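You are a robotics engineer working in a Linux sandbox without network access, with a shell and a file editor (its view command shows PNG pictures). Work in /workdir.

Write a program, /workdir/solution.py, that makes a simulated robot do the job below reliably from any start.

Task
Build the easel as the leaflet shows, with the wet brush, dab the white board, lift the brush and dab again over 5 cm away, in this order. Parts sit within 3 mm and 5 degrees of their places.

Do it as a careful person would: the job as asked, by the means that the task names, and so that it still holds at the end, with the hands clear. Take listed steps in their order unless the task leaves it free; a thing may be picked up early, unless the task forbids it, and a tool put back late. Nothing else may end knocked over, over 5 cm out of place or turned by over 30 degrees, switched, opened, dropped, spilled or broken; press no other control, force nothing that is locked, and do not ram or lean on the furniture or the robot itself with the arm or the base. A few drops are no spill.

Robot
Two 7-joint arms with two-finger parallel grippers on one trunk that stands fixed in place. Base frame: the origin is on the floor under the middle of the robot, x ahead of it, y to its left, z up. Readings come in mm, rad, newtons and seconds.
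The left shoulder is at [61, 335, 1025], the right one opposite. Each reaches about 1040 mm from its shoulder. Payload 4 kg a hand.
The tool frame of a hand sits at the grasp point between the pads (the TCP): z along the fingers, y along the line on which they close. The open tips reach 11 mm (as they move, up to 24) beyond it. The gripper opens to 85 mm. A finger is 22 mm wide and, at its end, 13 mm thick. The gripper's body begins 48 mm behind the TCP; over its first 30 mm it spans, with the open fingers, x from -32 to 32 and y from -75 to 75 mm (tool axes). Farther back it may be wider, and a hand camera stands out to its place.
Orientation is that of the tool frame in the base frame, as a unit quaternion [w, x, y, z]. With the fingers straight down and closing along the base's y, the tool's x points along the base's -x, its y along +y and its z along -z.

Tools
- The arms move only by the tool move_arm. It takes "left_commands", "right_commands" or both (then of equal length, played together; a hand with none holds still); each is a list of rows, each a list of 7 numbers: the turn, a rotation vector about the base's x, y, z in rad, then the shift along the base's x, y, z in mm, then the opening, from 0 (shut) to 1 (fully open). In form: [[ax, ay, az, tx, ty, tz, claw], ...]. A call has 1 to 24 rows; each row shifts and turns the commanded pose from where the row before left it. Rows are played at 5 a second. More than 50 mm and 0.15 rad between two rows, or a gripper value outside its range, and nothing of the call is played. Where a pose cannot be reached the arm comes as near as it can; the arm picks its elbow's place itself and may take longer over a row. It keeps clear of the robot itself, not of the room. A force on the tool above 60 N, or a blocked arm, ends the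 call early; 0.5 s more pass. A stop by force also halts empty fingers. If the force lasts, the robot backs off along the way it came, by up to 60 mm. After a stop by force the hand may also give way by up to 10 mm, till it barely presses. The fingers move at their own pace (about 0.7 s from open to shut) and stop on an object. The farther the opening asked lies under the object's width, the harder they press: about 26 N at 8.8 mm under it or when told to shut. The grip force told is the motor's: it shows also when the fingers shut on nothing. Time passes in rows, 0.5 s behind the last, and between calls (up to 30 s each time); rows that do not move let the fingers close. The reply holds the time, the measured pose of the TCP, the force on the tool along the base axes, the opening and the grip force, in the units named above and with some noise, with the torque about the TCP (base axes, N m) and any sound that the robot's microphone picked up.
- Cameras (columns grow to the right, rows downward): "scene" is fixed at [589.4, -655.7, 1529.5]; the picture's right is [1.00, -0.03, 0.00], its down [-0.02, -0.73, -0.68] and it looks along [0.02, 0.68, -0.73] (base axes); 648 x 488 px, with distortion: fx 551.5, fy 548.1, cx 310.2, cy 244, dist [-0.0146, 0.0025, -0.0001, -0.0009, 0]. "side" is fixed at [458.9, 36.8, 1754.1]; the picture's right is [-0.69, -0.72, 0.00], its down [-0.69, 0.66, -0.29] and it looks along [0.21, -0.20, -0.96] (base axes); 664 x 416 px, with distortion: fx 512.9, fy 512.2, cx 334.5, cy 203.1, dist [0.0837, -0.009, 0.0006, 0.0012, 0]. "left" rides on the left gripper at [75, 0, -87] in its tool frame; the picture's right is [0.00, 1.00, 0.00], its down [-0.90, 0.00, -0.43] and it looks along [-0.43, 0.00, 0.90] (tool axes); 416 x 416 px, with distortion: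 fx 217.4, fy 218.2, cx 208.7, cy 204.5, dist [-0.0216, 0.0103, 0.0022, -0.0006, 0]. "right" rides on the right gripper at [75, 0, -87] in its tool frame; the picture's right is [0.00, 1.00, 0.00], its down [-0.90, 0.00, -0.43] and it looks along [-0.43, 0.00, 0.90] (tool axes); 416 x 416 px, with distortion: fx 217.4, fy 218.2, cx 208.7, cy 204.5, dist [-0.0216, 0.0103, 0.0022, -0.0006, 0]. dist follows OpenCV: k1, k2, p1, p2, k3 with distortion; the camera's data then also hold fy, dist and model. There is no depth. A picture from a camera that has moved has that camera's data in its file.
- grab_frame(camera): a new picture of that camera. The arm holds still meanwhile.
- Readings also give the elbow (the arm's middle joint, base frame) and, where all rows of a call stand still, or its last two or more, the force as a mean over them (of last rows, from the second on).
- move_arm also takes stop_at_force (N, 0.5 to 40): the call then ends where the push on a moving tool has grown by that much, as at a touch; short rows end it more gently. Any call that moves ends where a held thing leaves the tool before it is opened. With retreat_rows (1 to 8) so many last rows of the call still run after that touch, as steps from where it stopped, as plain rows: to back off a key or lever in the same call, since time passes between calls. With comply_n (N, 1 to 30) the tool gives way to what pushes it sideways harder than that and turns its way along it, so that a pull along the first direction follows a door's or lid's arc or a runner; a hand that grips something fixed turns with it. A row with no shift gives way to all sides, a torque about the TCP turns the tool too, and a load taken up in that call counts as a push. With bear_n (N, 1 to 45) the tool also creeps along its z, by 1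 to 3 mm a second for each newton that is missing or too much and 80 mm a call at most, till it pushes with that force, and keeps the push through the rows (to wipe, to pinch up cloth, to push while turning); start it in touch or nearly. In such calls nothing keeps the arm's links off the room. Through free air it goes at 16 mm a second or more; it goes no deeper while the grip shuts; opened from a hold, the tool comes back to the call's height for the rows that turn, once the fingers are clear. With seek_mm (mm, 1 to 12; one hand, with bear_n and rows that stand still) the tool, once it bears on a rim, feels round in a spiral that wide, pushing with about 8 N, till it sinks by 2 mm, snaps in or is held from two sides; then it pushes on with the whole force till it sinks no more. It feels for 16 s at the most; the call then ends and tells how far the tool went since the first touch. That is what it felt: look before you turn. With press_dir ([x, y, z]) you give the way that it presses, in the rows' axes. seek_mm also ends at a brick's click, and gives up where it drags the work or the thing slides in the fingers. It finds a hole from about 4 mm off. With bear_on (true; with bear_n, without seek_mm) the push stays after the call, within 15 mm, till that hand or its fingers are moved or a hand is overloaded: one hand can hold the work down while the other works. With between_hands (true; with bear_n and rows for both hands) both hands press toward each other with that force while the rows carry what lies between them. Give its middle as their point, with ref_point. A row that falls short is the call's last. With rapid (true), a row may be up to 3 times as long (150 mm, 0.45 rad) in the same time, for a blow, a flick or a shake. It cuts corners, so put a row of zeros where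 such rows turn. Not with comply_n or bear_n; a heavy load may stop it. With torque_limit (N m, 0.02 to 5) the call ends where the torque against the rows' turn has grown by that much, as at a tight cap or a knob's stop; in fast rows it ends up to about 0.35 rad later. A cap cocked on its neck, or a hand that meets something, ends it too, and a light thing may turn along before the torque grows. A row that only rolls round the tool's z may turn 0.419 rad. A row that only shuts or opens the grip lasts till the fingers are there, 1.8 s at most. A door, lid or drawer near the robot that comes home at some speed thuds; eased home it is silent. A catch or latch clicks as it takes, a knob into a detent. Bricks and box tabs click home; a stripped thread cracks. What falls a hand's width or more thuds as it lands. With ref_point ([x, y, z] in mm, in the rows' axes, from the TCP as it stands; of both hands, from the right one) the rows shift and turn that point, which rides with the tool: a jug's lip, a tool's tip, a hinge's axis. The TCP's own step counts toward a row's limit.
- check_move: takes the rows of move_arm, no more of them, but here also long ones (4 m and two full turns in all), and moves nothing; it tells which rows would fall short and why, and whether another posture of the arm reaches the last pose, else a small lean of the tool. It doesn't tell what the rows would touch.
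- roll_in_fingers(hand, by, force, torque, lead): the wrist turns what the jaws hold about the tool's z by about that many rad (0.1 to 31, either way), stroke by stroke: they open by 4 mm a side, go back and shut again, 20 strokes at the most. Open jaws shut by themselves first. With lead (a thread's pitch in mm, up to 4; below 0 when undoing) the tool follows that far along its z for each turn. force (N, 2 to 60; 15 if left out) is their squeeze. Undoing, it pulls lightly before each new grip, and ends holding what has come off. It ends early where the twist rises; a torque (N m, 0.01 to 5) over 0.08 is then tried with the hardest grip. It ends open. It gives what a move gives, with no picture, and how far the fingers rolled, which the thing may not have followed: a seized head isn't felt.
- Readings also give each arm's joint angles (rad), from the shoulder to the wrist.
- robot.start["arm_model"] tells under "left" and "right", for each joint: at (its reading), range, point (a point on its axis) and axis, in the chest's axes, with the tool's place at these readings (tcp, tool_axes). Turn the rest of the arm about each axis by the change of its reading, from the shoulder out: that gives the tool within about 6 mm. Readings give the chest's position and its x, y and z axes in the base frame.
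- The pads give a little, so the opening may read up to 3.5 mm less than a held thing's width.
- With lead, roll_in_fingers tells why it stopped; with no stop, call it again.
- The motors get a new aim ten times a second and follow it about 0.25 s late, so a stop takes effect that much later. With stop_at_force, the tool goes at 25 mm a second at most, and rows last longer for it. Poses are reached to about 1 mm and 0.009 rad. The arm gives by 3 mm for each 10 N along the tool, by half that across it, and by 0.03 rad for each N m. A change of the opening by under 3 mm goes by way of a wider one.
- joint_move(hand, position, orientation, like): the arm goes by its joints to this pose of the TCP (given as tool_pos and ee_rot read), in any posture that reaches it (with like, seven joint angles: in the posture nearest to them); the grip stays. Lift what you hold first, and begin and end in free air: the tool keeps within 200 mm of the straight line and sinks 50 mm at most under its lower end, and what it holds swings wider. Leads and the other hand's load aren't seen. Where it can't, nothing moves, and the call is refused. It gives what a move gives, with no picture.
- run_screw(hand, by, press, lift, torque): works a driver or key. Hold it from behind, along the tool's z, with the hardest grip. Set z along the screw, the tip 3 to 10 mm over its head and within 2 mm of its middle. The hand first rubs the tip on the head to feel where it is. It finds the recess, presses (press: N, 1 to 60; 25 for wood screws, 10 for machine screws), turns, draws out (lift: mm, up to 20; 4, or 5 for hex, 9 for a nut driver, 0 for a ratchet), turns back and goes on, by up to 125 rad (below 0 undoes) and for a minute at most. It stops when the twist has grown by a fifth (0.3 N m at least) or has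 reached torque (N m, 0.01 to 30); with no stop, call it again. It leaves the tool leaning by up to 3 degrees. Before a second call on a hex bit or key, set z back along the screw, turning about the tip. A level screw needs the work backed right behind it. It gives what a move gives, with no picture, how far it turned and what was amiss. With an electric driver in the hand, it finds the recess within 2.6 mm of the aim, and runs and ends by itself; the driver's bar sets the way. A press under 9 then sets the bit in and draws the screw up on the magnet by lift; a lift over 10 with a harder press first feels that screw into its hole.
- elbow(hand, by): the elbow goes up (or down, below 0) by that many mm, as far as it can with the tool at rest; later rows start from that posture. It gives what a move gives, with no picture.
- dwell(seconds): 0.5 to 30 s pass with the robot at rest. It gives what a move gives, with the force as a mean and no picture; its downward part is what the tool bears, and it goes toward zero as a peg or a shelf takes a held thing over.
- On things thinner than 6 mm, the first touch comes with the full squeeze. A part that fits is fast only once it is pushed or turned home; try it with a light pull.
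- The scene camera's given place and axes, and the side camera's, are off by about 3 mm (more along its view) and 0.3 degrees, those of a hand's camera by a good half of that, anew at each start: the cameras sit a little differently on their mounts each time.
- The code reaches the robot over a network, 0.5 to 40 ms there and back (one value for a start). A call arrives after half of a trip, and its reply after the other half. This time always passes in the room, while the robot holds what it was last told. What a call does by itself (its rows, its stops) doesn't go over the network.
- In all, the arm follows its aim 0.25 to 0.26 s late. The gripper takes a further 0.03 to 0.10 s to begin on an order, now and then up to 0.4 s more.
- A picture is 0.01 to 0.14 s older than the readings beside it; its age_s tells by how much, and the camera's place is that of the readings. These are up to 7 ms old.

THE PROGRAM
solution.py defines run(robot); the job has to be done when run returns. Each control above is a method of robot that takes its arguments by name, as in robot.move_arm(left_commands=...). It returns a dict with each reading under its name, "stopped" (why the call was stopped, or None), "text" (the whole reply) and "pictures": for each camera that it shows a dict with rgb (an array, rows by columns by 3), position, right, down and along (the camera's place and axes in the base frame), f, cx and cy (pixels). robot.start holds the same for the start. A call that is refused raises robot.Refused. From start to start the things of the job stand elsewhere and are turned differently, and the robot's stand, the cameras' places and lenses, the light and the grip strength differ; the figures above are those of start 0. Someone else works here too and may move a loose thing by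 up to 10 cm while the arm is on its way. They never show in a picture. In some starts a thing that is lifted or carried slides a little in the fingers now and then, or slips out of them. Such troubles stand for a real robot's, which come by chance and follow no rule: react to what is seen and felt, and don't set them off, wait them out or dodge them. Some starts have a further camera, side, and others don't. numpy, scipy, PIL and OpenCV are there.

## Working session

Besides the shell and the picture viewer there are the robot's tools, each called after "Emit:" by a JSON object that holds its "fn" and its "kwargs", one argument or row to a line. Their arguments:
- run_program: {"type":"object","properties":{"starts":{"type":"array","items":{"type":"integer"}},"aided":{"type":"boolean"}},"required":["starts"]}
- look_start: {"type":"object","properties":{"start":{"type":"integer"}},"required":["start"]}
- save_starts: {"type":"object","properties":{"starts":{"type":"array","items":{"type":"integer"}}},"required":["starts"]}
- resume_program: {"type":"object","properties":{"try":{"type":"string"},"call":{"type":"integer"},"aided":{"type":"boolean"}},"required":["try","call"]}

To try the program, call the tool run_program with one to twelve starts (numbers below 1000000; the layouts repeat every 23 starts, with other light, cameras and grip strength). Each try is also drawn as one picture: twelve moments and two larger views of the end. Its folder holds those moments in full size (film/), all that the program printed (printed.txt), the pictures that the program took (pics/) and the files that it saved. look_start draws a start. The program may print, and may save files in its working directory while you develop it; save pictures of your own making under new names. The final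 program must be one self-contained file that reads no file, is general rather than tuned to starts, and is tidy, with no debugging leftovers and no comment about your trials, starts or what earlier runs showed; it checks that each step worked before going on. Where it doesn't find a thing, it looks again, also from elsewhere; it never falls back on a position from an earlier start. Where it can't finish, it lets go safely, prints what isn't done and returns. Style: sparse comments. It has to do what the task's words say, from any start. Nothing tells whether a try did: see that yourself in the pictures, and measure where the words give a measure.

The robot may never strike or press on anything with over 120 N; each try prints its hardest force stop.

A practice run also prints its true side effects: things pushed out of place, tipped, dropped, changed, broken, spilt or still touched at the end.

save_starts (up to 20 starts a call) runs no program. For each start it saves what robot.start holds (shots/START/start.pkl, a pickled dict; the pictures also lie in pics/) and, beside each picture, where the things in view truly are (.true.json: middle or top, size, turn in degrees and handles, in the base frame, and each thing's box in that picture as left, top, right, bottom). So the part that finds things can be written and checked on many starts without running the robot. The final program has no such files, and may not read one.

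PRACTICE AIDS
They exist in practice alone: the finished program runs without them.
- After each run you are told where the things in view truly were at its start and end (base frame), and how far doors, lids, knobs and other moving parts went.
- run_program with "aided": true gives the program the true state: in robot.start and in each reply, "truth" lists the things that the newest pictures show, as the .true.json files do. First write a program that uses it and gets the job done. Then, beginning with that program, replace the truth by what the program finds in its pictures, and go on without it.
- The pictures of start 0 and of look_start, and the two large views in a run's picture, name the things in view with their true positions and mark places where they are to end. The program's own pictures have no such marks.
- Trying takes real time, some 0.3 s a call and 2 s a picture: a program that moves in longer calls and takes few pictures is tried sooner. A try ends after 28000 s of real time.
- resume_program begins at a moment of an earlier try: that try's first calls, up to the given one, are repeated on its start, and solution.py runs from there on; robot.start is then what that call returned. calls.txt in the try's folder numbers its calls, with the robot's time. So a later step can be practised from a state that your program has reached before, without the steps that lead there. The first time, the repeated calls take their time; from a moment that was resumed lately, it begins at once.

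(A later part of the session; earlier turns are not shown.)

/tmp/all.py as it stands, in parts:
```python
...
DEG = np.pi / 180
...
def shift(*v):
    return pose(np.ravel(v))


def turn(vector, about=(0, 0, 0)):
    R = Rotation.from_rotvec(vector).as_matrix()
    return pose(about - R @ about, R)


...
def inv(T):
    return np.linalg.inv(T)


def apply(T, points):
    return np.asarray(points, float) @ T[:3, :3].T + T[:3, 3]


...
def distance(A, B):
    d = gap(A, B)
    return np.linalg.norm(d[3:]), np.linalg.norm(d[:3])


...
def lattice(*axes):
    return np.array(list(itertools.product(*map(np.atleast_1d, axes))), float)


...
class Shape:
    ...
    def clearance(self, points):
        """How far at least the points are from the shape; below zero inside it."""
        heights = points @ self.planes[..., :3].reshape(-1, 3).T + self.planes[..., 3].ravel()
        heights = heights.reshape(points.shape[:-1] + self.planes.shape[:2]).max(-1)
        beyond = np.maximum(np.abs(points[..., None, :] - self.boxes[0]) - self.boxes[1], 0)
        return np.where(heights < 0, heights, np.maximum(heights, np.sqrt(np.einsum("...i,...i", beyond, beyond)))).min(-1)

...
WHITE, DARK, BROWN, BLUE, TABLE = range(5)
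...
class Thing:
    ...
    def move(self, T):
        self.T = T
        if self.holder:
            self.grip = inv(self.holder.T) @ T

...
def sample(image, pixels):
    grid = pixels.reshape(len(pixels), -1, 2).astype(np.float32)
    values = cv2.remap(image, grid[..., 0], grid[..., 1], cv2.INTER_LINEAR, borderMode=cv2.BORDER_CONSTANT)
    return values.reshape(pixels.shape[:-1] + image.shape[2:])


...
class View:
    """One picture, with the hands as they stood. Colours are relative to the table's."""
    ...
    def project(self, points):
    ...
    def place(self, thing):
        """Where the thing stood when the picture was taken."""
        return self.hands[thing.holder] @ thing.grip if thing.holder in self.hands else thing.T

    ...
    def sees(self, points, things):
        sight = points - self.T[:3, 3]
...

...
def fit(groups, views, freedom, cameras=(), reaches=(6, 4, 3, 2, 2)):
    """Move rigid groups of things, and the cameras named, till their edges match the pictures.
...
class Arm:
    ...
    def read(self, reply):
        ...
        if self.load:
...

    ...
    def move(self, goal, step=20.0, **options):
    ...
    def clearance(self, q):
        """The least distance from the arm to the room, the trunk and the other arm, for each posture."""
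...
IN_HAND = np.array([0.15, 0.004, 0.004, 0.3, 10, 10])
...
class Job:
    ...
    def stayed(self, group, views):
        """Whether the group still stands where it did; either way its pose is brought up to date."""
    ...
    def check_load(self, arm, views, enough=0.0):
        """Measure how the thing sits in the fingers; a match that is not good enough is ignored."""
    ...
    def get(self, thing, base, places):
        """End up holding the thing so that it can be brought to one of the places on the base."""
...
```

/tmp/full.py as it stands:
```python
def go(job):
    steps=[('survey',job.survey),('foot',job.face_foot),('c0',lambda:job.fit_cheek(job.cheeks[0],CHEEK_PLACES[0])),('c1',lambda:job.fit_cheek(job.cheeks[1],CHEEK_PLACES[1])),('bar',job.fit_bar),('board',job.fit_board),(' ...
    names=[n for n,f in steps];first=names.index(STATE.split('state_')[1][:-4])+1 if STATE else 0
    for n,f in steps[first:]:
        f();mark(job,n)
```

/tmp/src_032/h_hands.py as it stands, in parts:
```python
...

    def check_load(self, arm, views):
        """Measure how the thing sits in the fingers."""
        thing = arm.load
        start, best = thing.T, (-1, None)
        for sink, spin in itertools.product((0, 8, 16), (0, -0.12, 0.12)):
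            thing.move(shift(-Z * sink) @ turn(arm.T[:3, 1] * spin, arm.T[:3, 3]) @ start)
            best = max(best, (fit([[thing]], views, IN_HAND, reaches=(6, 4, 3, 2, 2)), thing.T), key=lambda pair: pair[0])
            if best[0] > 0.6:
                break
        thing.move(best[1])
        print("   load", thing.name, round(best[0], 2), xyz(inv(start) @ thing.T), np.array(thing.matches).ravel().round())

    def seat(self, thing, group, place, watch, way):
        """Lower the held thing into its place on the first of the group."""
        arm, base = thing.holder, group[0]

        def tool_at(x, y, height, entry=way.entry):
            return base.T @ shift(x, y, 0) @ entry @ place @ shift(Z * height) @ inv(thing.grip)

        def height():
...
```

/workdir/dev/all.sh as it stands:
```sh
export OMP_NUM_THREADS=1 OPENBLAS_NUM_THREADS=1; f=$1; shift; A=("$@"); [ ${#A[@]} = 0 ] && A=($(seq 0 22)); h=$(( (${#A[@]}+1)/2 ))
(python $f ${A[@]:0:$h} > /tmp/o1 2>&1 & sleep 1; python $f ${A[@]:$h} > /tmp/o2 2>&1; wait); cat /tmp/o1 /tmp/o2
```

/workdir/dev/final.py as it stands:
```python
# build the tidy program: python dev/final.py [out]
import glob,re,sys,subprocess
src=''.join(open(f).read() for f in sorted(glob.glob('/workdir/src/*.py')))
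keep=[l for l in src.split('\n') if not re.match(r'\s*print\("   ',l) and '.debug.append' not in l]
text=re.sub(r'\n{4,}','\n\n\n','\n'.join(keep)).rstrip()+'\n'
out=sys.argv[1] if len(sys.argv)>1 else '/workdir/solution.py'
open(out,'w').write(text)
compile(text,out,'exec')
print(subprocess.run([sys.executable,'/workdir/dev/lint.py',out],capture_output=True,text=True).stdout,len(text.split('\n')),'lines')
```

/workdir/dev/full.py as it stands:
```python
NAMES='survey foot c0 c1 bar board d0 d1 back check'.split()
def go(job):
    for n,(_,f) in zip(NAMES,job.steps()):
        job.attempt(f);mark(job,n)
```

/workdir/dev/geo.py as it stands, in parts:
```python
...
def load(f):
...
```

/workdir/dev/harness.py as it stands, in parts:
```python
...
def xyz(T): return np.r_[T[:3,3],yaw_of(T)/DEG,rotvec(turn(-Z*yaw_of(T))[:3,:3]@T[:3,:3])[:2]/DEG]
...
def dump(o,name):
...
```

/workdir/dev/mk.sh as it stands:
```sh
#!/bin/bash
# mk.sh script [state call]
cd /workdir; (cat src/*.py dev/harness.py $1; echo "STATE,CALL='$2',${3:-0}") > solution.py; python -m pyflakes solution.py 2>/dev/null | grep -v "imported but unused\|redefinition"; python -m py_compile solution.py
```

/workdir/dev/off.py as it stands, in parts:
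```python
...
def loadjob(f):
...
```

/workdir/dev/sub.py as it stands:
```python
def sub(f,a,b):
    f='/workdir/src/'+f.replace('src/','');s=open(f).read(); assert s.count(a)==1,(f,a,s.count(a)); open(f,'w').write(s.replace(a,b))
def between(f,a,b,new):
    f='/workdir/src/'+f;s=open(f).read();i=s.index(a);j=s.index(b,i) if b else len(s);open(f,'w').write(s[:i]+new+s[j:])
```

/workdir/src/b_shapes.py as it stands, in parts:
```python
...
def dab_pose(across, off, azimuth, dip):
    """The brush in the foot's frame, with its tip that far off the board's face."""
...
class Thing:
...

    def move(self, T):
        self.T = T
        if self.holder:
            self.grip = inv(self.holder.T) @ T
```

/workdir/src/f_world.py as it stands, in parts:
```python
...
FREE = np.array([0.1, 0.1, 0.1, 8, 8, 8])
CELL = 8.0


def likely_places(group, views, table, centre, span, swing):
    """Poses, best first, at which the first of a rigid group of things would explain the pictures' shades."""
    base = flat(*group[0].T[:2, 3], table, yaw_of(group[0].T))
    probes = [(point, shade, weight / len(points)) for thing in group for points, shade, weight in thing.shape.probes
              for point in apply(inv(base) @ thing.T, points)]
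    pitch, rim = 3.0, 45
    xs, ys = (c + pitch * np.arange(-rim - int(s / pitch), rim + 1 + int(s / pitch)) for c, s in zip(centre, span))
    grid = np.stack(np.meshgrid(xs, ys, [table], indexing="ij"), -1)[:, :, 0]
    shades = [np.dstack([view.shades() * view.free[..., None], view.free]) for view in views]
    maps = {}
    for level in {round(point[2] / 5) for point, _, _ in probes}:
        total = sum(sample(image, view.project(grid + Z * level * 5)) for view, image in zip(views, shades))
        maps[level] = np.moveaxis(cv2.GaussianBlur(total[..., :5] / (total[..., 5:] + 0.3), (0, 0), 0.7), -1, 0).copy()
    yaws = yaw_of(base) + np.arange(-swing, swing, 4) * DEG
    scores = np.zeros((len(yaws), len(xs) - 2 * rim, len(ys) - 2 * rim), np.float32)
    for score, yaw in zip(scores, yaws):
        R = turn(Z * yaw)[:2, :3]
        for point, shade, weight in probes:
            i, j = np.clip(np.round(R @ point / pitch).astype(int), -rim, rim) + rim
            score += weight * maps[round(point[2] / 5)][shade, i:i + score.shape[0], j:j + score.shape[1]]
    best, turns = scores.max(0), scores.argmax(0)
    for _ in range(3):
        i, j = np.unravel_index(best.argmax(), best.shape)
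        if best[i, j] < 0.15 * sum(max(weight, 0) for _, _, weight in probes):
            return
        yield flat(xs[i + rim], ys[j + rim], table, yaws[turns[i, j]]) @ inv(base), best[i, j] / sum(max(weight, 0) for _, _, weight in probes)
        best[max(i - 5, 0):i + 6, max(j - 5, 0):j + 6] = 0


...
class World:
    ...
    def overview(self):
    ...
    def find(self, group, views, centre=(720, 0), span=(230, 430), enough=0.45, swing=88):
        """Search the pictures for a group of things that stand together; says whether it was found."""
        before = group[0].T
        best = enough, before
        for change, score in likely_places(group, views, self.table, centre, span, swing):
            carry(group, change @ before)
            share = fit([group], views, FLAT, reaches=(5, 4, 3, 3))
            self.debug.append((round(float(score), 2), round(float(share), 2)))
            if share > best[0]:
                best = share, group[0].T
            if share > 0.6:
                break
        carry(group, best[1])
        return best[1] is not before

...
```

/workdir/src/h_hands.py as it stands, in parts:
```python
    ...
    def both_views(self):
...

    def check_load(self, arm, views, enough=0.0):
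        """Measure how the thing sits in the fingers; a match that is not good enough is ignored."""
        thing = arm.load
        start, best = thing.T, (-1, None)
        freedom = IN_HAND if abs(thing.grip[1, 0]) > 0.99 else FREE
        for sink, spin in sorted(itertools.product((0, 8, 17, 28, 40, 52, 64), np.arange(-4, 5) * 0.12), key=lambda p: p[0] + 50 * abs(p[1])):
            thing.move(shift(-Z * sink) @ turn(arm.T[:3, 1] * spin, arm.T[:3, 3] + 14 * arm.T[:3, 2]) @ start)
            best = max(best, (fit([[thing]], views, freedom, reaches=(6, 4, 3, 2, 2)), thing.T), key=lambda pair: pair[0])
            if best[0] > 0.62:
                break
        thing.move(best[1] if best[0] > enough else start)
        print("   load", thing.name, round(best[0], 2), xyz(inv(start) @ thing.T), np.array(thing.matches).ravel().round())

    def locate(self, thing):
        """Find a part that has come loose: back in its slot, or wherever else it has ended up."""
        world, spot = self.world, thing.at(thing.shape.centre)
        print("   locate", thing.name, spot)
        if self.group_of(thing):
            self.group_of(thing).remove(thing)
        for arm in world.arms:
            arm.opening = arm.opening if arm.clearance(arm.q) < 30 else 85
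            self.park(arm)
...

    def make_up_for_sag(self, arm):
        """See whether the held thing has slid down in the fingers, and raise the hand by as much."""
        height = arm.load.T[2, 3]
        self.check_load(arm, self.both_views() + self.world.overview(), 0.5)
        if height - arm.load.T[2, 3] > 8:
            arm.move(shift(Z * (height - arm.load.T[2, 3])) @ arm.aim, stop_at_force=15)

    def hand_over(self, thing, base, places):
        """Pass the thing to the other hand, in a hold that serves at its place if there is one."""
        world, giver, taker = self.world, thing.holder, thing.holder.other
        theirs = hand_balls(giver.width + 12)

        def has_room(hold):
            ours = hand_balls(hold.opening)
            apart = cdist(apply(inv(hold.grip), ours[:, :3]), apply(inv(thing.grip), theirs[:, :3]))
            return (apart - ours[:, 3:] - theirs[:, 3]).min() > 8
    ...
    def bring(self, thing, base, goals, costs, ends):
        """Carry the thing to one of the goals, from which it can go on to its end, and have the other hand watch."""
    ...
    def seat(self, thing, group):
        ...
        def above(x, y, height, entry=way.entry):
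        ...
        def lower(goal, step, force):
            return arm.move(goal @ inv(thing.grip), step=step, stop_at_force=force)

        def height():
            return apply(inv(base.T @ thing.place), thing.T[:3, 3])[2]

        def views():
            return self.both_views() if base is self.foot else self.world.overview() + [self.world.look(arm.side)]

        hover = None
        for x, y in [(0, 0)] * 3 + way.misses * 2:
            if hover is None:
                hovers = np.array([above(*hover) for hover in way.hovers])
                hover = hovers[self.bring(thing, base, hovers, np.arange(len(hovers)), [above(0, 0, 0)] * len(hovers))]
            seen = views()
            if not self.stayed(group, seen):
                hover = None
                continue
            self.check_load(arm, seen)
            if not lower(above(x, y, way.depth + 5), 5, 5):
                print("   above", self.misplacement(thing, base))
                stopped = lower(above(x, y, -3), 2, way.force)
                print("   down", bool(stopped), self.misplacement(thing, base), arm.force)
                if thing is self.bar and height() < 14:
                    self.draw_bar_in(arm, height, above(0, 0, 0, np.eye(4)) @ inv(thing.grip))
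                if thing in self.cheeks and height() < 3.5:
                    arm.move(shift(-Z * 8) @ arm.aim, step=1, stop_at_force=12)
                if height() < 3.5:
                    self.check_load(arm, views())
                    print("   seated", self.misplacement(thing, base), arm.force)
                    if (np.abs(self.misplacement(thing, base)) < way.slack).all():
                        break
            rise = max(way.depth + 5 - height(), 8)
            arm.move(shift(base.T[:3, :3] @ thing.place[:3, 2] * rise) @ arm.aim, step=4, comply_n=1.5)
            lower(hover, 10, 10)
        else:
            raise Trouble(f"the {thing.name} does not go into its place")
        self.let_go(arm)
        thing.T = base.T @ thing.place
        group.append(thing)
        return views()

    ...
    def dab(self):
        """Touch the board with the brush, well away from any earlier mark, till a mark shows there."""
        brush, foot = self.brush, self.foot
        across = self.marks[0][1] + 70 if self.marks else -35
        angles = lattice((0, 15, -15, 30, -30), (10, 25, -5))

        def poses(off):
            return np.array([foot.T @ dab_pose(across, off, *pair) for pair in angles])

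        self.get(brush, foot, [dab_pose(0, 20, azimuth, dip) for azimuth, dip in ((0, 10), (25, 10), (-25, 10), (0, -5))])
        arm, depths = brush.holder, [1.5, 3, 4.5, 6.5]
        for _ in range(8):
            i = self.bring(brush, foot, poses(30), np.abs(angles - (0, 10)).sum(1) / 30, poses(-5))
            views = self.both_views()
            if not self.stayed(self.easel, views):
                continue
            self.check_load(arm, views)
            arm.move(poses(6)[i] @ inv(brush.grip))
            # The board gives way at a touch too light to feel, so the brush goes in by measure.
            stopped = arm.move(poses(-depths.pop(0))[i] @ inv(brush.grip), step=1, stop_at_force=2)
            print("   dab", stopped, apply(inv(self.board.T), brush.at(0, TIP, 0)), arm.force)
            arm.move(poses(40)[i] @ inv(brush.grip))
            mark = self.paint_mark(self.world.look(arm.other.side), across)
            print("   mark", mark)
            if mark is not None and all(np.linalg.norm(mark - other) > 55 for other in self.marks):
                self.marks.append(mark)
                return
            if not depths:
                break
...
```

View /workdir/runs/040_start35/film.png

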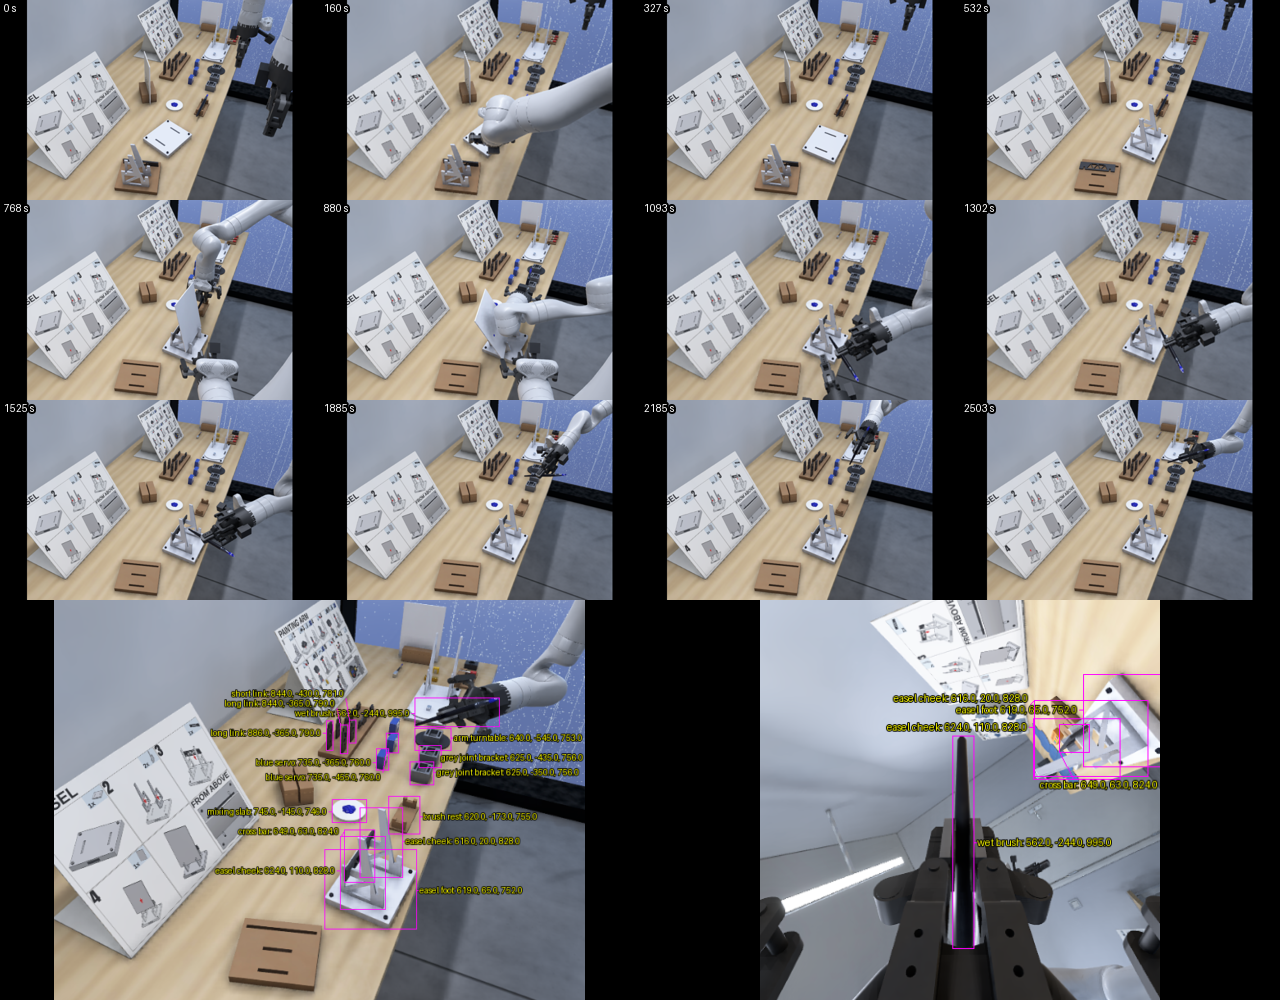

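```bash
cd /workdir && cat > dev/loads.py <<'EOF'
# evaluate check_load on logged moments: loads.py RUN...
exec(open('/workdir/dev/off.py').read())
TRUE={'cheek':'easel cheek','cross bar':'cross bar','board':'white board','brush':'wet brush'}
def moments(run):
    d=glob.glob(f'/workdir/runs/{run}*')[0];log=pickle.load(open(d+'/log.pkl','rb'));job=loadjob(os.path.basename(d)+'/state_foot.pkl');w=job.world
    all_=[job.foot,job.tray,*job.cheeks,job.bar,job.block,job.board,job.rest,job.brush]
    for s in pickle.load(open(d+'/snaps.pkl','rb')):
        for t,T,l in zip(all_,s['T'],s['lost']): t.T,t.holder,t.grip,t.lost=T,None,None,l
        for a in w.arms: a.load=None
        arm=w.arms[s['side']=='right'];thing=all_[s['thing']];arm.load=thing;thing.holder=arm;thing.grip=s['grip'];w.table,w.edge=s['table'],s['edge']
        for n,(e,c) in s['cams'].items(): w.cameras[n].error,w.cameras[n].table_colour=e,c
        def at(i):
            r=next(log[j][2] for j in range(i,-1,-1) if 'left_tool_pos' in log[j][2])
            for a in w.arms: a.read(r)
        V=[];true=None
        for i,n in s['views']:
            at(i);p=log[i][2]['pictures'][n];v=View(p,w.cameras[n],w);v.name,v.i,v.raw=n,i,p['rgb'];V.append(v)
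            c=[t['centre'] for t in log[i][2].get('truth',[]) if t['name']==TRUE[thing.name]]
            if c:
                c=min(c,key=lambda c:np.linalg.norm(c-thing.at(thing.shape.centre)))
                if true is None or np.linalg.norm(c-thing.at(thing.shape.centre))<np.linalg.norm(true-thing.at(thing.shape.centre)): true=np.array(c)
        at(s['n'])
        yield job,arm,thing,V,true,s
def err(thing,T,true): return np.nan if true is None else np.linalg.norm(apply(T,thing.shape.centre)-true)
if __name__=='__main__' and 'loads' in sys.argv[0]:
    _p=print
    print=lambda *a,**k:None
    for run in sys.argv[1:]:
        out=[];t0=time.time()
        for job,arm,thing,V,true,s in moments(run):
            T0=thing.T;job.check_load(arm,V)
            e0,e1,e2=err(thing,T0,true),err(thing,s['out'],true),err(thing,thing.T,true)
            if max(e0,e1,e2)>2.6 or not np.isfinite(e0): out.append(f'{s["n"]} {thing.name[-5:]} {e0:.0f}>{e1:.0f}|{e2:.1f}')
            if 'brush' in thing.name and e1>20: break
        _p(run,f'{time.time()-t0:.0f}s',*out,sep='; ',flush=True)
EOF
sleep 540; cat /tmp/o1 /tmp/o2
```

```text
FAIL Trouble('the brush cannot be passed to the other hand') attempt>attempt>install>get>hand_over
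040_start32 386 387 30
040_start29 259 260 17
```

```bash
cd /workdir && cat > dev/loads2.py <<'EOF'
exec(open('/workdir/dev/loads.py').read().split("if __name__")[0])
for run in sys.argv[1:]:
    out=[]
    for job,arm,thing,V,true,s in moments(run):
        start=thing.T;H=[];sh=thing.shape
        inside=np.random.default_rng(0).uniform(sh.corners.min(0),sh.corners.max(0),(3000,3));inside=inside[sh.clearance(inside)<-1][:150]
        shades=[v.shades() for v in V]
        for sink,spin in sorted(itertools.product((0,8,17,28,40,52,64),np.arange(-4,5)*0.12),key=lambda p:p[0]+50*abs(p[1])):
            thing.move(shift(-Z*sink)@turn(arm.T[:3,1]*spin,arm.T[:3,3]+14*arm.T[:3,2])@start)
            pad=lattice((-9,0,9),0,(-10,0,10,20))
            if sh.clearance(apply(inv(thing.grip),pad)).min()>8: continue
            fit([[thing]],V,IN_HAND,reaches=(6,4,3,2,2))
            reg=[]
            for v,im in zip(V,shades):
                p=apply(v.place(thing),inside);ok=v.sees(p,[t for t in job.world.things if t is not thing]);x=sample(im,v.project(p))[ok]
                reg.append((ok.sum(),x[:,sh.probes[0][1]].sum(),x[:,TABLE].sum()))
            H.append(dict(h=(sink,spin),T=thing.T,m=np.array(thing.matches),reg=np.array(reg),pad=sh.clearance(apply(inv(thing.grip),pad)).min(),
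                          moved=np.linalg.norm(apply(thing.T,sh.corners)-apply(start,sh.corners),axis=1).max(),err=err(thing,thing.T,true)))
        out.append(dict(run=run,n=s['n'],name=thing.name,views=[v.name for v in V],e0=err(thing,start,true),H=H))
        if 'brush' in thing.name and err(thing,s['out'],true)>20: break
    pickle.dump(out,open(f'/workdir/out/loads_{run}.pkl','wb'));print(run,len(out),flush=True)
EOF
sleep 420; cat /tmp/o1 /tmp/o2; ls runs/040*/snaps.pkl
```

```text
FAIL Trouble('the brush cannot be passed to the other hand') attempt>attempt>install>get>hand_over
040_start32 386 387 30
040_start29 259 260 17
040_start23 397 398 20
040_start24 351 352 21
runs/040_start23/snaps.pkl
runs/040_start24/snaps.pkl
runs/040_start29/snaps.pkl
runs/040_start32/snaps.pkl
```

```bash
cd /workdir && ps aux --sort=-%cpu | head -5 | cut -c1-200; free -m; cat /tmp/replay.txt; ls /tmp/rp_*
```

```text
USER       PID %CPU %MEM    VSZ   RSS TTY      STAT START   TIME COMMAND
root       411  0.7  0.0      0     0 ?        I    16:30   0:46 [kdamond.0]
root         1  0.5  0.3  67248 12872 ?        S<Ll 16:30   0:35 /process_api --firecracker-init --addr 0.0.0.0:2024 --max-ws-buffer-size 32768 --block-local-connections --log-vsock-port 5002 --contro
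               total        used        free      shared  buff/cache   available
Mem:            3987         716        3311          13         165        3270
Swap:              0           0           0
debug.txt
snaps.pkl
```

```bash
cd /workdir && cp /tmp/rp_040_start35/snaps.pkl runs/040_start35/ && kill 1888; export OMP_NUM_THREADS=1 OPENBLAS_NUM_THREADS=1; (python dev/replay.py 040_start34 040_start33 040_start27 > /tmp/r1 2>&1; python dev/loads2.py 040_start34 040_start33 040_start27 >> /tmp/r1 2>&1) & python dev/loads2.py 040_start32 040_start35 040_start29 040_start23 040_start24 2>&1 | tail; wait; cat /tmp/r1
```

```text
Still running in the background as job /tmp/bash_jobs.1000/928967ca92fd (pid 1985).
```

```bash
cd /workdir && cat /tmp/bash_jobs.1000/928967ca92fd/stdout | tr '\n' ';'; cat > /tmp/an.py <<'EOF'
import pickle,glob,numpy as np
np.set_printoptions(precision=2,suppress=True,linewidth=200)
M=[m for f in sorted(glob.glob('/workdir/out/loads_*.pkl')) for m in pickle.load(open(f,'rb'))]
def d(h): f,e=h['m'].sum(0);n,o,t=h['reg'].sum(0);return f"{f:3.0f}/{e:3.0f}={f/max(e,20):.2f} own{o/max(n,1):.2f} tab{t/max(n,1):.2f} mv{h['moved']:3.0f} err{h['err']:3.0f}"
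for m in M:
    H=m['H'];good=[h for h in H if h['err']<3];bad=[h for h in H if h['err']>=4.5]
    sc=lambda h:h['m'].sum(0)@(1,-.3)
    g=max(good,key=sc) if good else None;b=max(bad,key=sc) if bad else None
    if g is None or H[0]['err']>3 or (b and sc(b)>sc(H[0])-15): print(m['run'][-2:],m['n'],m['name'][-5:],f"e0 {m['e0']:.0f}",'| 0:',d(H[0]),'| good:',d(g) if g else None,'| bad:',d(b) if b else None)
print(len(M))
EOF
python /tmp/an.py
```

```text
040_start32 17;040_start35 20;040_start29 17;040_start23 20;040_start24 21;040_start34 326 327 19;040_start33 329 330 19;040_start27 390 391 26;040_start34 19;040_start33 19;040_start27 26;23 375 brush e0 1 | 0: 143/198=0.72 own0.67 tab0.00 mv  5 err  2 | good: 143/198=0.72 own0.67 tab0.00 mv  5 err  2 | bad: 136/203=0.67 own0.71 tab0.00 mv 11 err  5
23 380 brush e0 2 | 0: 125/201=0.62 own0.67 tab0.00 mv  2 err  3 | good: 108/188=0.58 own0.66 tab0.00 mv  8 err  1 | bad: 127/200=0.63 own0.74 tab0.00 mv 17 err 10
24 253 board e0 1 | 0: 317/405=0.78 own0.77 tab0.00 mv  5 err  3 | good: 202/397=0.51 own0.76 tab0.00 mv  6 err  2 | bad: 197/494=0.40 own0.66 tab0.02 mv 33 err 33
24 289 brush e0 2 | 0: 155/198=0.78 own0.68 tab0.00 mv  5 err  2 | good: 155/198=0.78 own0.68 tab0.00 mv  5 err  2 | bad: 146/193=0.76 own0.68 tab0.00 mv  8 err  7
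24 292 brush e0 1 | 0: 129/179=0.72 own0.89 tab0.00 mv  3 err  3 | good:  38/175=0.22 own0.73 tab0.06 mv 10 err  2 | bad:  76/193=0.39 own0.84 tab0.02 mv 18 err  7
24 302 brush e0 3 | 0: 125/162=0.77 own0.88 tab0.00 mv  2 err  4 | good:  94/172=0.55 own0.84 tab0.00 mv  3 err  2 | bad:  97/177=0.55 own0.76 tab0.00 mv 10 err  5
24 322 brush e0 3 | 0: 122/158=0.77 own0.87 tab0.00 mv  3 err  4 | good:  82/171=0.48 own0.85 tab0.00 mv  1 err  2 | bad:  90/178=0.51 own0.77 tab0.01 mv 10 err  5
24 329 brush e0 4 | 0: 135/167=0.81 own0.69 tab0.00 mv  3 err  2 | good: 135/167=0.81 own0.69 tab0.00 mv  3 err  2 | bad: 129/165=0.78 own0.70 tab0.00 mv  4 err  5
24 334 brush e0 2 | 0:  87/149=0.58 own0.69 tab0.00 mv  2 err  2 | good:  87/149=0.58 own0.69 tab0.00 mv  2 err  2 | bad:  81/142=0.57 own0.70 tab0.00 mv  4 err  5
27 320 brush e0 1 | 0: 126/161=0.78 own0.82 tab0.00 mv  4 err  1 | good: 126/161=0.78 own0.82 tab0.00 mv  4 err  1 | bad: 121/165=0.73 own0.82 tab0.00 mv  6 err  5
27 333 brush e0 2 | 0: 156/203=0.77 own0.86 tab0.00 mv  2 err  3 | good: 121/204=0.60 own0.87 tab0.00 mv  3 err  3 | bad:  99/204=0.49 own0.75 tab0.01 mv 16 err  7
27 360 brush e0 1 | 0: 153/211=0.72 own0.87 tab0.00 mv  3 err  4 | good: 124/214=0.58 own0.87 tab0.00 mv  4 err  3 | bad: 144/209=0.69 own0.87 tab0.00 mv  5 err  5
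27 367 brush e0 4 | 0:  90/120=0.75 own0.83 tab0.00 mv  3 err  2 | good:  90/120=0.75 own0.83 tab0.00 mv  3 err  2 | bad:  91/124=0.73 own0.83 tab0.00 mv  3 err  6
27 372 brush e0 3 | 0:  71/130=0.55 own0.83 tab0.00 mv  3 err  2 | good:  71/130=0.55 own0.83 tab0.00 mv  3 err  2 | bad:  70/131=0.53 own0.84 tab0.00 mv  3 err  5
29 118 cheek e0 84 | 0:  20/326=0.06 own0.45 tab0.40 mv  5 err 83 | good: 312/422=0.74 own0.85 tab0.00 mv 84 err  2 | bad: 216/452=0.48 own0.71 tab0.12 mv 73 err 12
29 122 cheek e0 12 | 0:  88/232=0.38 own0.71 tab0.04 mv  4 err 10 | good: 183/221=0.83 own0.85 tab0.00 mv 14 err  1 | bad:  88/232=0.38 own0.71 tab0.04 mv  4 err 10
29 192 board e0 6 | 0: 116/147=0.79 own0.84 tab0.00 mv 12 err  2 | good: 117/147=0.79 own0.84 tab0.00 mv 12 err  2 | bad: 115/183=0.63 own0.89 tab0.08 mv 15 err  6
29 196 board e0 1 | 0: 151/173=0.87 own0.99 tab0.00 mv  0 err  1 | good: 151/173=0.88 own0.99 tab0.00 mv  1 err  1 | bad: 148/191=0.77 own0.86 tab0.01 mv  5 err  5
29 218 brush e0 1 | 0: 218/243=0.90 own0.67 tab0.00 mv  4 err  2 | good: 218/243=0.90 own0.67 tab0.00 mv  4 err  2 | bad: 209/251=0.83 own0.68 tab0.00 mv  5 err  5
29 222 brush e0 4 | 0: 113/173=0.66 own0.88 tab0.00 mv  1 err  4 | good:  29/136=0.21 own0.65 tab0.08 mv 31 err  3 | bad:  84/184=0.46 own0.83 tab0.03 mv 27 err 12
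29 230 brush e0 4 | 0: 135/180=0.75 own0.88 tab0.00 mv  1 err  3 | good:  41/154=0.26 own0.83 tab0.05 mv 18 err  3 | bad: 105/189=0.55 own0.81 tab0.00 mv  7 err  5
29 239 brush e0 3 | 0: 173/205=0.84 own0.68 tab0.00 mv  1 err  3 | good: 144/202=0.71 own0.71 tab0.00 mv  6 err  3 | bad: 165/217=0.76 own0.70 tab0.00 mv  5 err  5
29 244 brush e0 4 | 0: 149/211=0.70 own0.70 tab0.00 mv  1 err  4 | good:  87/206=0.42 own0.74 tab0.00 mv 16 err  2 | bad: 149/218=0.68 own0.72 tab0.00 mv  4 err  5
32 280 brush e0 1 | 0: 139/180=0.77 own0.82 tab0.00 mv  1 err  0 | good: 139/180=0.77 own0.82 tab0.00 mv  1 err  0 | bad: 130/190=0.69 own0.95 tab0.00 mv 14 err  7
32 299 brush e0 1 | 0: 100/144=0.69 own0.82 tab0.00 mv  4 err  2 | good: 100/144=0.69 own0.82 tab0.00 mv  4 err  2 | bad:  97/162=0.60 own0.99 tab0.00 mv 33 err 16
32 304 brush e0 2 | 0:  82/143=0.57 own0.79 tab0.00 mv  1 err  1 | good:  82/143=0.57 own0.79 tab0.00 mv  1 err  1 | bad:  68/123=0.55 own0.98 tab0.00 mv 45 err 22
33 284 brush e0 1 | 0: 115/132=0.87 own0.93 tab0.00 mv  3 err  2 | good: 115/132=0.87 own0.93 tab0.00 mv  3 err  2 | bad: 113/161=0.70 own0.87 tab0.00 mv  9 err  6
33 311 brush e0 1 | 0: 110/131=0.84 own0.91 tab0.00 mv  1 err  1 | good: 110/131=0.84 own0.91 tab0.00 mv  1 err  1 | bad: 111/138=0.81 own0.88 tab0.00 mv 10 err  5
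33 316 brush e0 1 | 0: 105/130=0.81 own0.92 tab0.00 mv  1 err  1 | good: 108/134=0.80 own0.91 tab0.00 mv  2 err  2 | bad: 106/147=0.72 own0.90 tab0.00 mv  9 err  6
34 201 s bar e0 3 | 0: 129/208=0.62 own0.66 tab0.04 mv  2 err  3 | good: 129/208=0.62 own0.66 tab0.04 mv  2 err  3 | bad: 124/225=0.55 own0.66 tab0.06 mv  8 err  5
34 230 s bar e0 0 | 0:  54/ 67=0.81 own0.97 tab0.00 mv  1 err  1 | good:  54/ 67=0.81 own0.97 tab0.00 mv  1 err  1 | bad:  53/108=0.49 own0.89 tab0.01 mv 19 err  9
34 254 board e0 1 | 0: 456/525=0.87 own0.89 tab0.00 mv  6 err  4 | good: None | bad: 309/518=0.60 own0.90 tab0.00 mv  6 err  5
34 283 brush e0 3 | 0: 160/201=0.79 own0.80 tab0.00 mv  4 err  2 | good: 160/201=0.79 own0.80 tab0.00 mv  4 err  2 | bad: 154/216=0.71 own0.87 tab0.00 mv 13 err  7
34 304 brush e0 3 | 0: 102/146=0.70 own0.78 tab0.00 mv  2 err  2 | good: 102/146=0.70 own0.78 tab0.00 mv  2 err  2 | bad: 110/154=0.71 own0.84 tab0.00 mv  5 err  5
34 309 brush e0 2 | 0:  83/130=0.64 own0.76 tab0.00 mv  2 err  1 | good:  83/130=0.64 own0.76 tab0.00 mv  2 err  1 | bad:  71/115=0.62 own0.94 tab0.00 mv 41 err 19
35 300 board e0 5 | 0:  82/142=0.58 own0.78 tab0.03 mv 12 err  1 | good:  82/142=0.58 own0.78 tab0.03 mv 12 err  1 | bad:  77/146=0.53 own0.68 tab0.25 mv 16 err  6
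35 326 brush e0 1 | 0: 116/184=0.63 own0.89 tab0.00 mv  3 err  1 | good: 116/184=0.63 own0.89 tab0.00 mv  3 err  1 | bad: 121/186=0.65 own0.95 tab0.00 mv 15 err  6
35 346 brush e0 1 | 0:  80/150=0.53 own0.91 tab0.00 mv  3 err  2 | good:  80/150=0.53 own0.91 tab0.00 mv  3 err  2 | bad:  86/149=0.58 own0.99 tab0.00 mv 14 err  7
35 351 brush e0 6 | 0:  36/112=0.32 own0.97 tab0.00 mv  1 err  6 | good:  17/126=0.14 own0.81 tab0.00 mv 24 err  3 | bad:  45/ 92=0.49 own0.94 tab0.00 mv 42 err 24
159
```

```bash
cd /workdir && cat > /tmp/e.py <<'EOF'
import sys;sys.path.insert(0,'/workdir/dev')
from sub import *
between('h_hands.py','    def check_load(','    def locate(','''    def check_load(self, arm, views):
        """Measure how the thing sits in the fingers; the farther it seems to have slid, the plainer that has to be."""
        thing = arm.load
        start, corners, best = thing.T, thing.shape.corners, (0, thing.T)
        freedom = IN_HAND if abs(thing.grip[1, 0]) > 0.99 else FREE
        for sink, spin in SLIDES:
            thing.move(shift(-Z * sink) @ turn(arm.T[:3, 1] * spin, arm.T[:3, 3] + 14 * arm.T[:3, 2]) @ start)
            if thing.shape.clearance(apply(inv(thing.grip), PAD)).min() < 6:
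                share = fit([[thing]], views, freedom, reaches=(6, 4, 3, 2, 2))
                moved = np.linalg.norm(apply(thing.T, corners) - apply(start, corners), axis=1).max()
                score = np.sum(thing.matches, 0) @ (1, -0.3) - 0.3 * moved - 12 * bool(sink or spin)
                if score > best[0]:
                    best = score, thing.T
                    if share > 0.62:
                        break
        thing.move(best[1])
        print("   load", thing.name, round(best[0]), round(share, 2), xyz(inv(start) @ thing.T))

''')
sub('f_world.py','CELL = 8.0\n','''CELL = 8.0
# How a held thing may have slid: down, and turning about the pads.
SLIDES = sorted(itertools.product((0, 8, 17, 28, 40, 52, 64, 76), np.arange(-4, 5) * 0.12), key=lambda s: s[0] + 50 * abs(s[1]))
PAD = lattice((-9, 0, 9), 0, (-10, 0, 10, 20))
''')
between('h_hands.py','    def make_up_for_sag(','    def hand_over(','''    def make_up_for_sag(self, arm, views=None):
        """See whether the held thing has slid down in the fingers, and raise the hand by as much."""
        thing = arm.load
        heights = apply(thing.T, thing.shape.corners)[:, 2]
        self.check_load(arm, views or self.both_views() + self.world.overview())
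        sag = heights.min() - apply(thing.T, thing.shape.corners)[:, 2].min()
        if sag > 8:
            arm.move(shift(Z * sag) @ arm.aim, stop_at_force=15)

''')
between('h_hands.py','        hover = None\n        for x, y in','            if not lower(above(x, y, way.depth + 5)','''        def slid():
            offset, angle = distance(inv(planned), inv(thing.grip))
            return offset > 12 or angle > 6 * DEG

        hover, planned = None, thing.grip
        for x, y in [(0, 0)] * 4 + way.misses * 2:
            if slid():
                self.get(thing, base, [thing.place])
                arm, hover, planned = thing.holder, None, thing.grip
            if hover is None:
                hovers = np.array([above(*hover) for hover in way.hovers])
                hover = hovers[self.bring(thing, base, hovers, np.arange(len(hovers)), [above(0, 0, 0)] * len(hovers))]
            seen = views()
            if not self.stayed(group, seen):
                hover = None
                continue
            self.make_up_for_sag(arm, seen)
            if slid():
                continue
''')
sub('h_hands.py','''            lower(hover, 10, 10)
''','''            if not slid():
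                lower(hover, 10, 10)
''')
EOF
python /tmp/e.py; grep -n "check_load\|make_up_for_sag" src/*.py | cut -c1-140; bash dev/all.sh dev/loads.py 040_start32 040_start29 040_start23 040_start24 040_start35 040_start34 040_start33 040_start27
```

```text
src/h_hands.py:43:    def check_load(self, arm, views):
src/h_hands.py:208:        self.make_up_for_sag(arm)
src/h_hands.py:210:    def make_up_for_sag(self, arm, views=None):
src/h_hands.py:214:        self.check_load(arm, views or self.both_views() + self.world.overview())
src/h_hands.py:254:                    self.check_load(giver, self.both_views())
src/h_hands.py:340:            self.make_up_for_sag(arm, seen)
src/h_hands.py:352:                    self.check_load(arm, views())
src/h_hands.py:493:            self.check_load(arm, views)
src/h_hands.py:558:                self.make_up_for_sag(arm)
040_start32; 44s; 249 board 3>3|2.5; 304 brush 2>45|0.6
040_start29; 19s; 90 cheek 5>1|1.3; 118 cheek 84>2|1.4; 122 cheek 12>1|0.8; 155 s bar 2>3|2.7; 158 s bar 4>1|1.0; 192 board 6>2|1.5; 222 brush 4>4|4.1; 230 brush 4>3|3.4; 239 brush 3>3|3.1; 244 brush 4>4|3.9
040_start23; 5s; 380 brush 2>3|3.3
040_start24; 39s; 253 board 1>3|3.3; 258 board 3>2|1.6; 292 brush 1>3|3.1; 302 brush 3>4|4.3; 312 brush 4>3|2.6; 322 brush 3>4|3.7; 329 brush 4>2|1.6
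040_start35; 72s; 300 board 5>1|1.2; 346 brush 1>7|1.9; 351 brush 6>41|5.5
040_start34; 32s; 98 cheek 1>3|2.9; 132 cheek 3>2|2.0; 201 s bar 3>2|1.9; 254 board 1>4|3.9; 257 board 9>2|1.7; 283 brush 3>2|1.8; 304 brush 3>2|2.0
040_start33; 5s; 232 s bar 3>1|0.9; 258 board 3>2|1.8
040_start27; 24s; 283 board 3>1|1.1; 333 brush 2>3|3.2; 342 brush 3>1|1.3; 360 brush 1>4|3.5; 367 brush 4>2|2.3; 372 brush 3>2|1.7
```

```bash
cd /workdir && cat > /tmp/e.py <<'EOF'
import sys;sys.path.insert(0,'/workdir/dev')
from sub import *
between('h_hands.py','        def slid():','        hover, planned','')
s=open('/workdir/src/h_hands.py').read().replace('slid()','thing.has_slid(planned)');open('/workdir/src/h_hands.py','w').write(s)
sub('b_shapes.py','''    def move(self, T):
''','''    def has_slid(self, grip):
        """Whether the hand is well away from where it held the thing with that grip."""
        offset, angle = distance(inv(grip), inv(self.grip))
        return offset > 12 or angle > 6 * DEG

    def move(self, T):
''')
between('h_hands.py','        self.get(brush, foot, [dab_pose','            arm.move(poses(6)','''        depths, planned = [1.5, 3, 4.5, 6.5], None
        for _ in range(8):
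            if planned is None or brush.has_slid(planned):
                self.get(brush, foot, [dab_pose(0, 20, *pair) for pair in ((0, 10), (25, 10), (-25, 10), (0, -5))])
                arm, planned = brush.holder, brush.grip
            i = self.bring(brush, foot, poses(30), np.abs(angles - (0, 10)).sum(1) / 30, poses(-5))
            views = self.both_views()
            if not self.stayed(self.easel, views):
                continue
            self.check_load(arm, views)
            if brush.has_slid(planned):
                continue
''')
sub('h_hands.py','stopped = arm.move(poses(-depths','arm.move(poses(-depths')
sub('h_hands.py','print("   dab", stopped, ','print("   dab", ')
sub('h_hands.py','''stopped = lower(above(x, y, -3), 2, way.force)
                print("   down", bool(stopped), ''','''lower(above(x, y, -3), 2, way.force)
                print("   down", ''')
sub('f_world.py','for change, score in likely_places','for change in likely_places')
sub('f_world.py','self.debug.append((round(float(score), 2), round(float(share), 2)))','self.debug.append(round(float(share), 2))')
sub('f_world.py',' @ inv(base), best[i, j] / sum(max(weight, 0) for _, _, weight in probes)',' @ inv(base)')
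EOF
python /tmp/e.py; python dev/final.py /tmp/final.py; dev/mk.sh dev/full.py
```

```text
longest line 170 over 130: 12
 2008 lines
```

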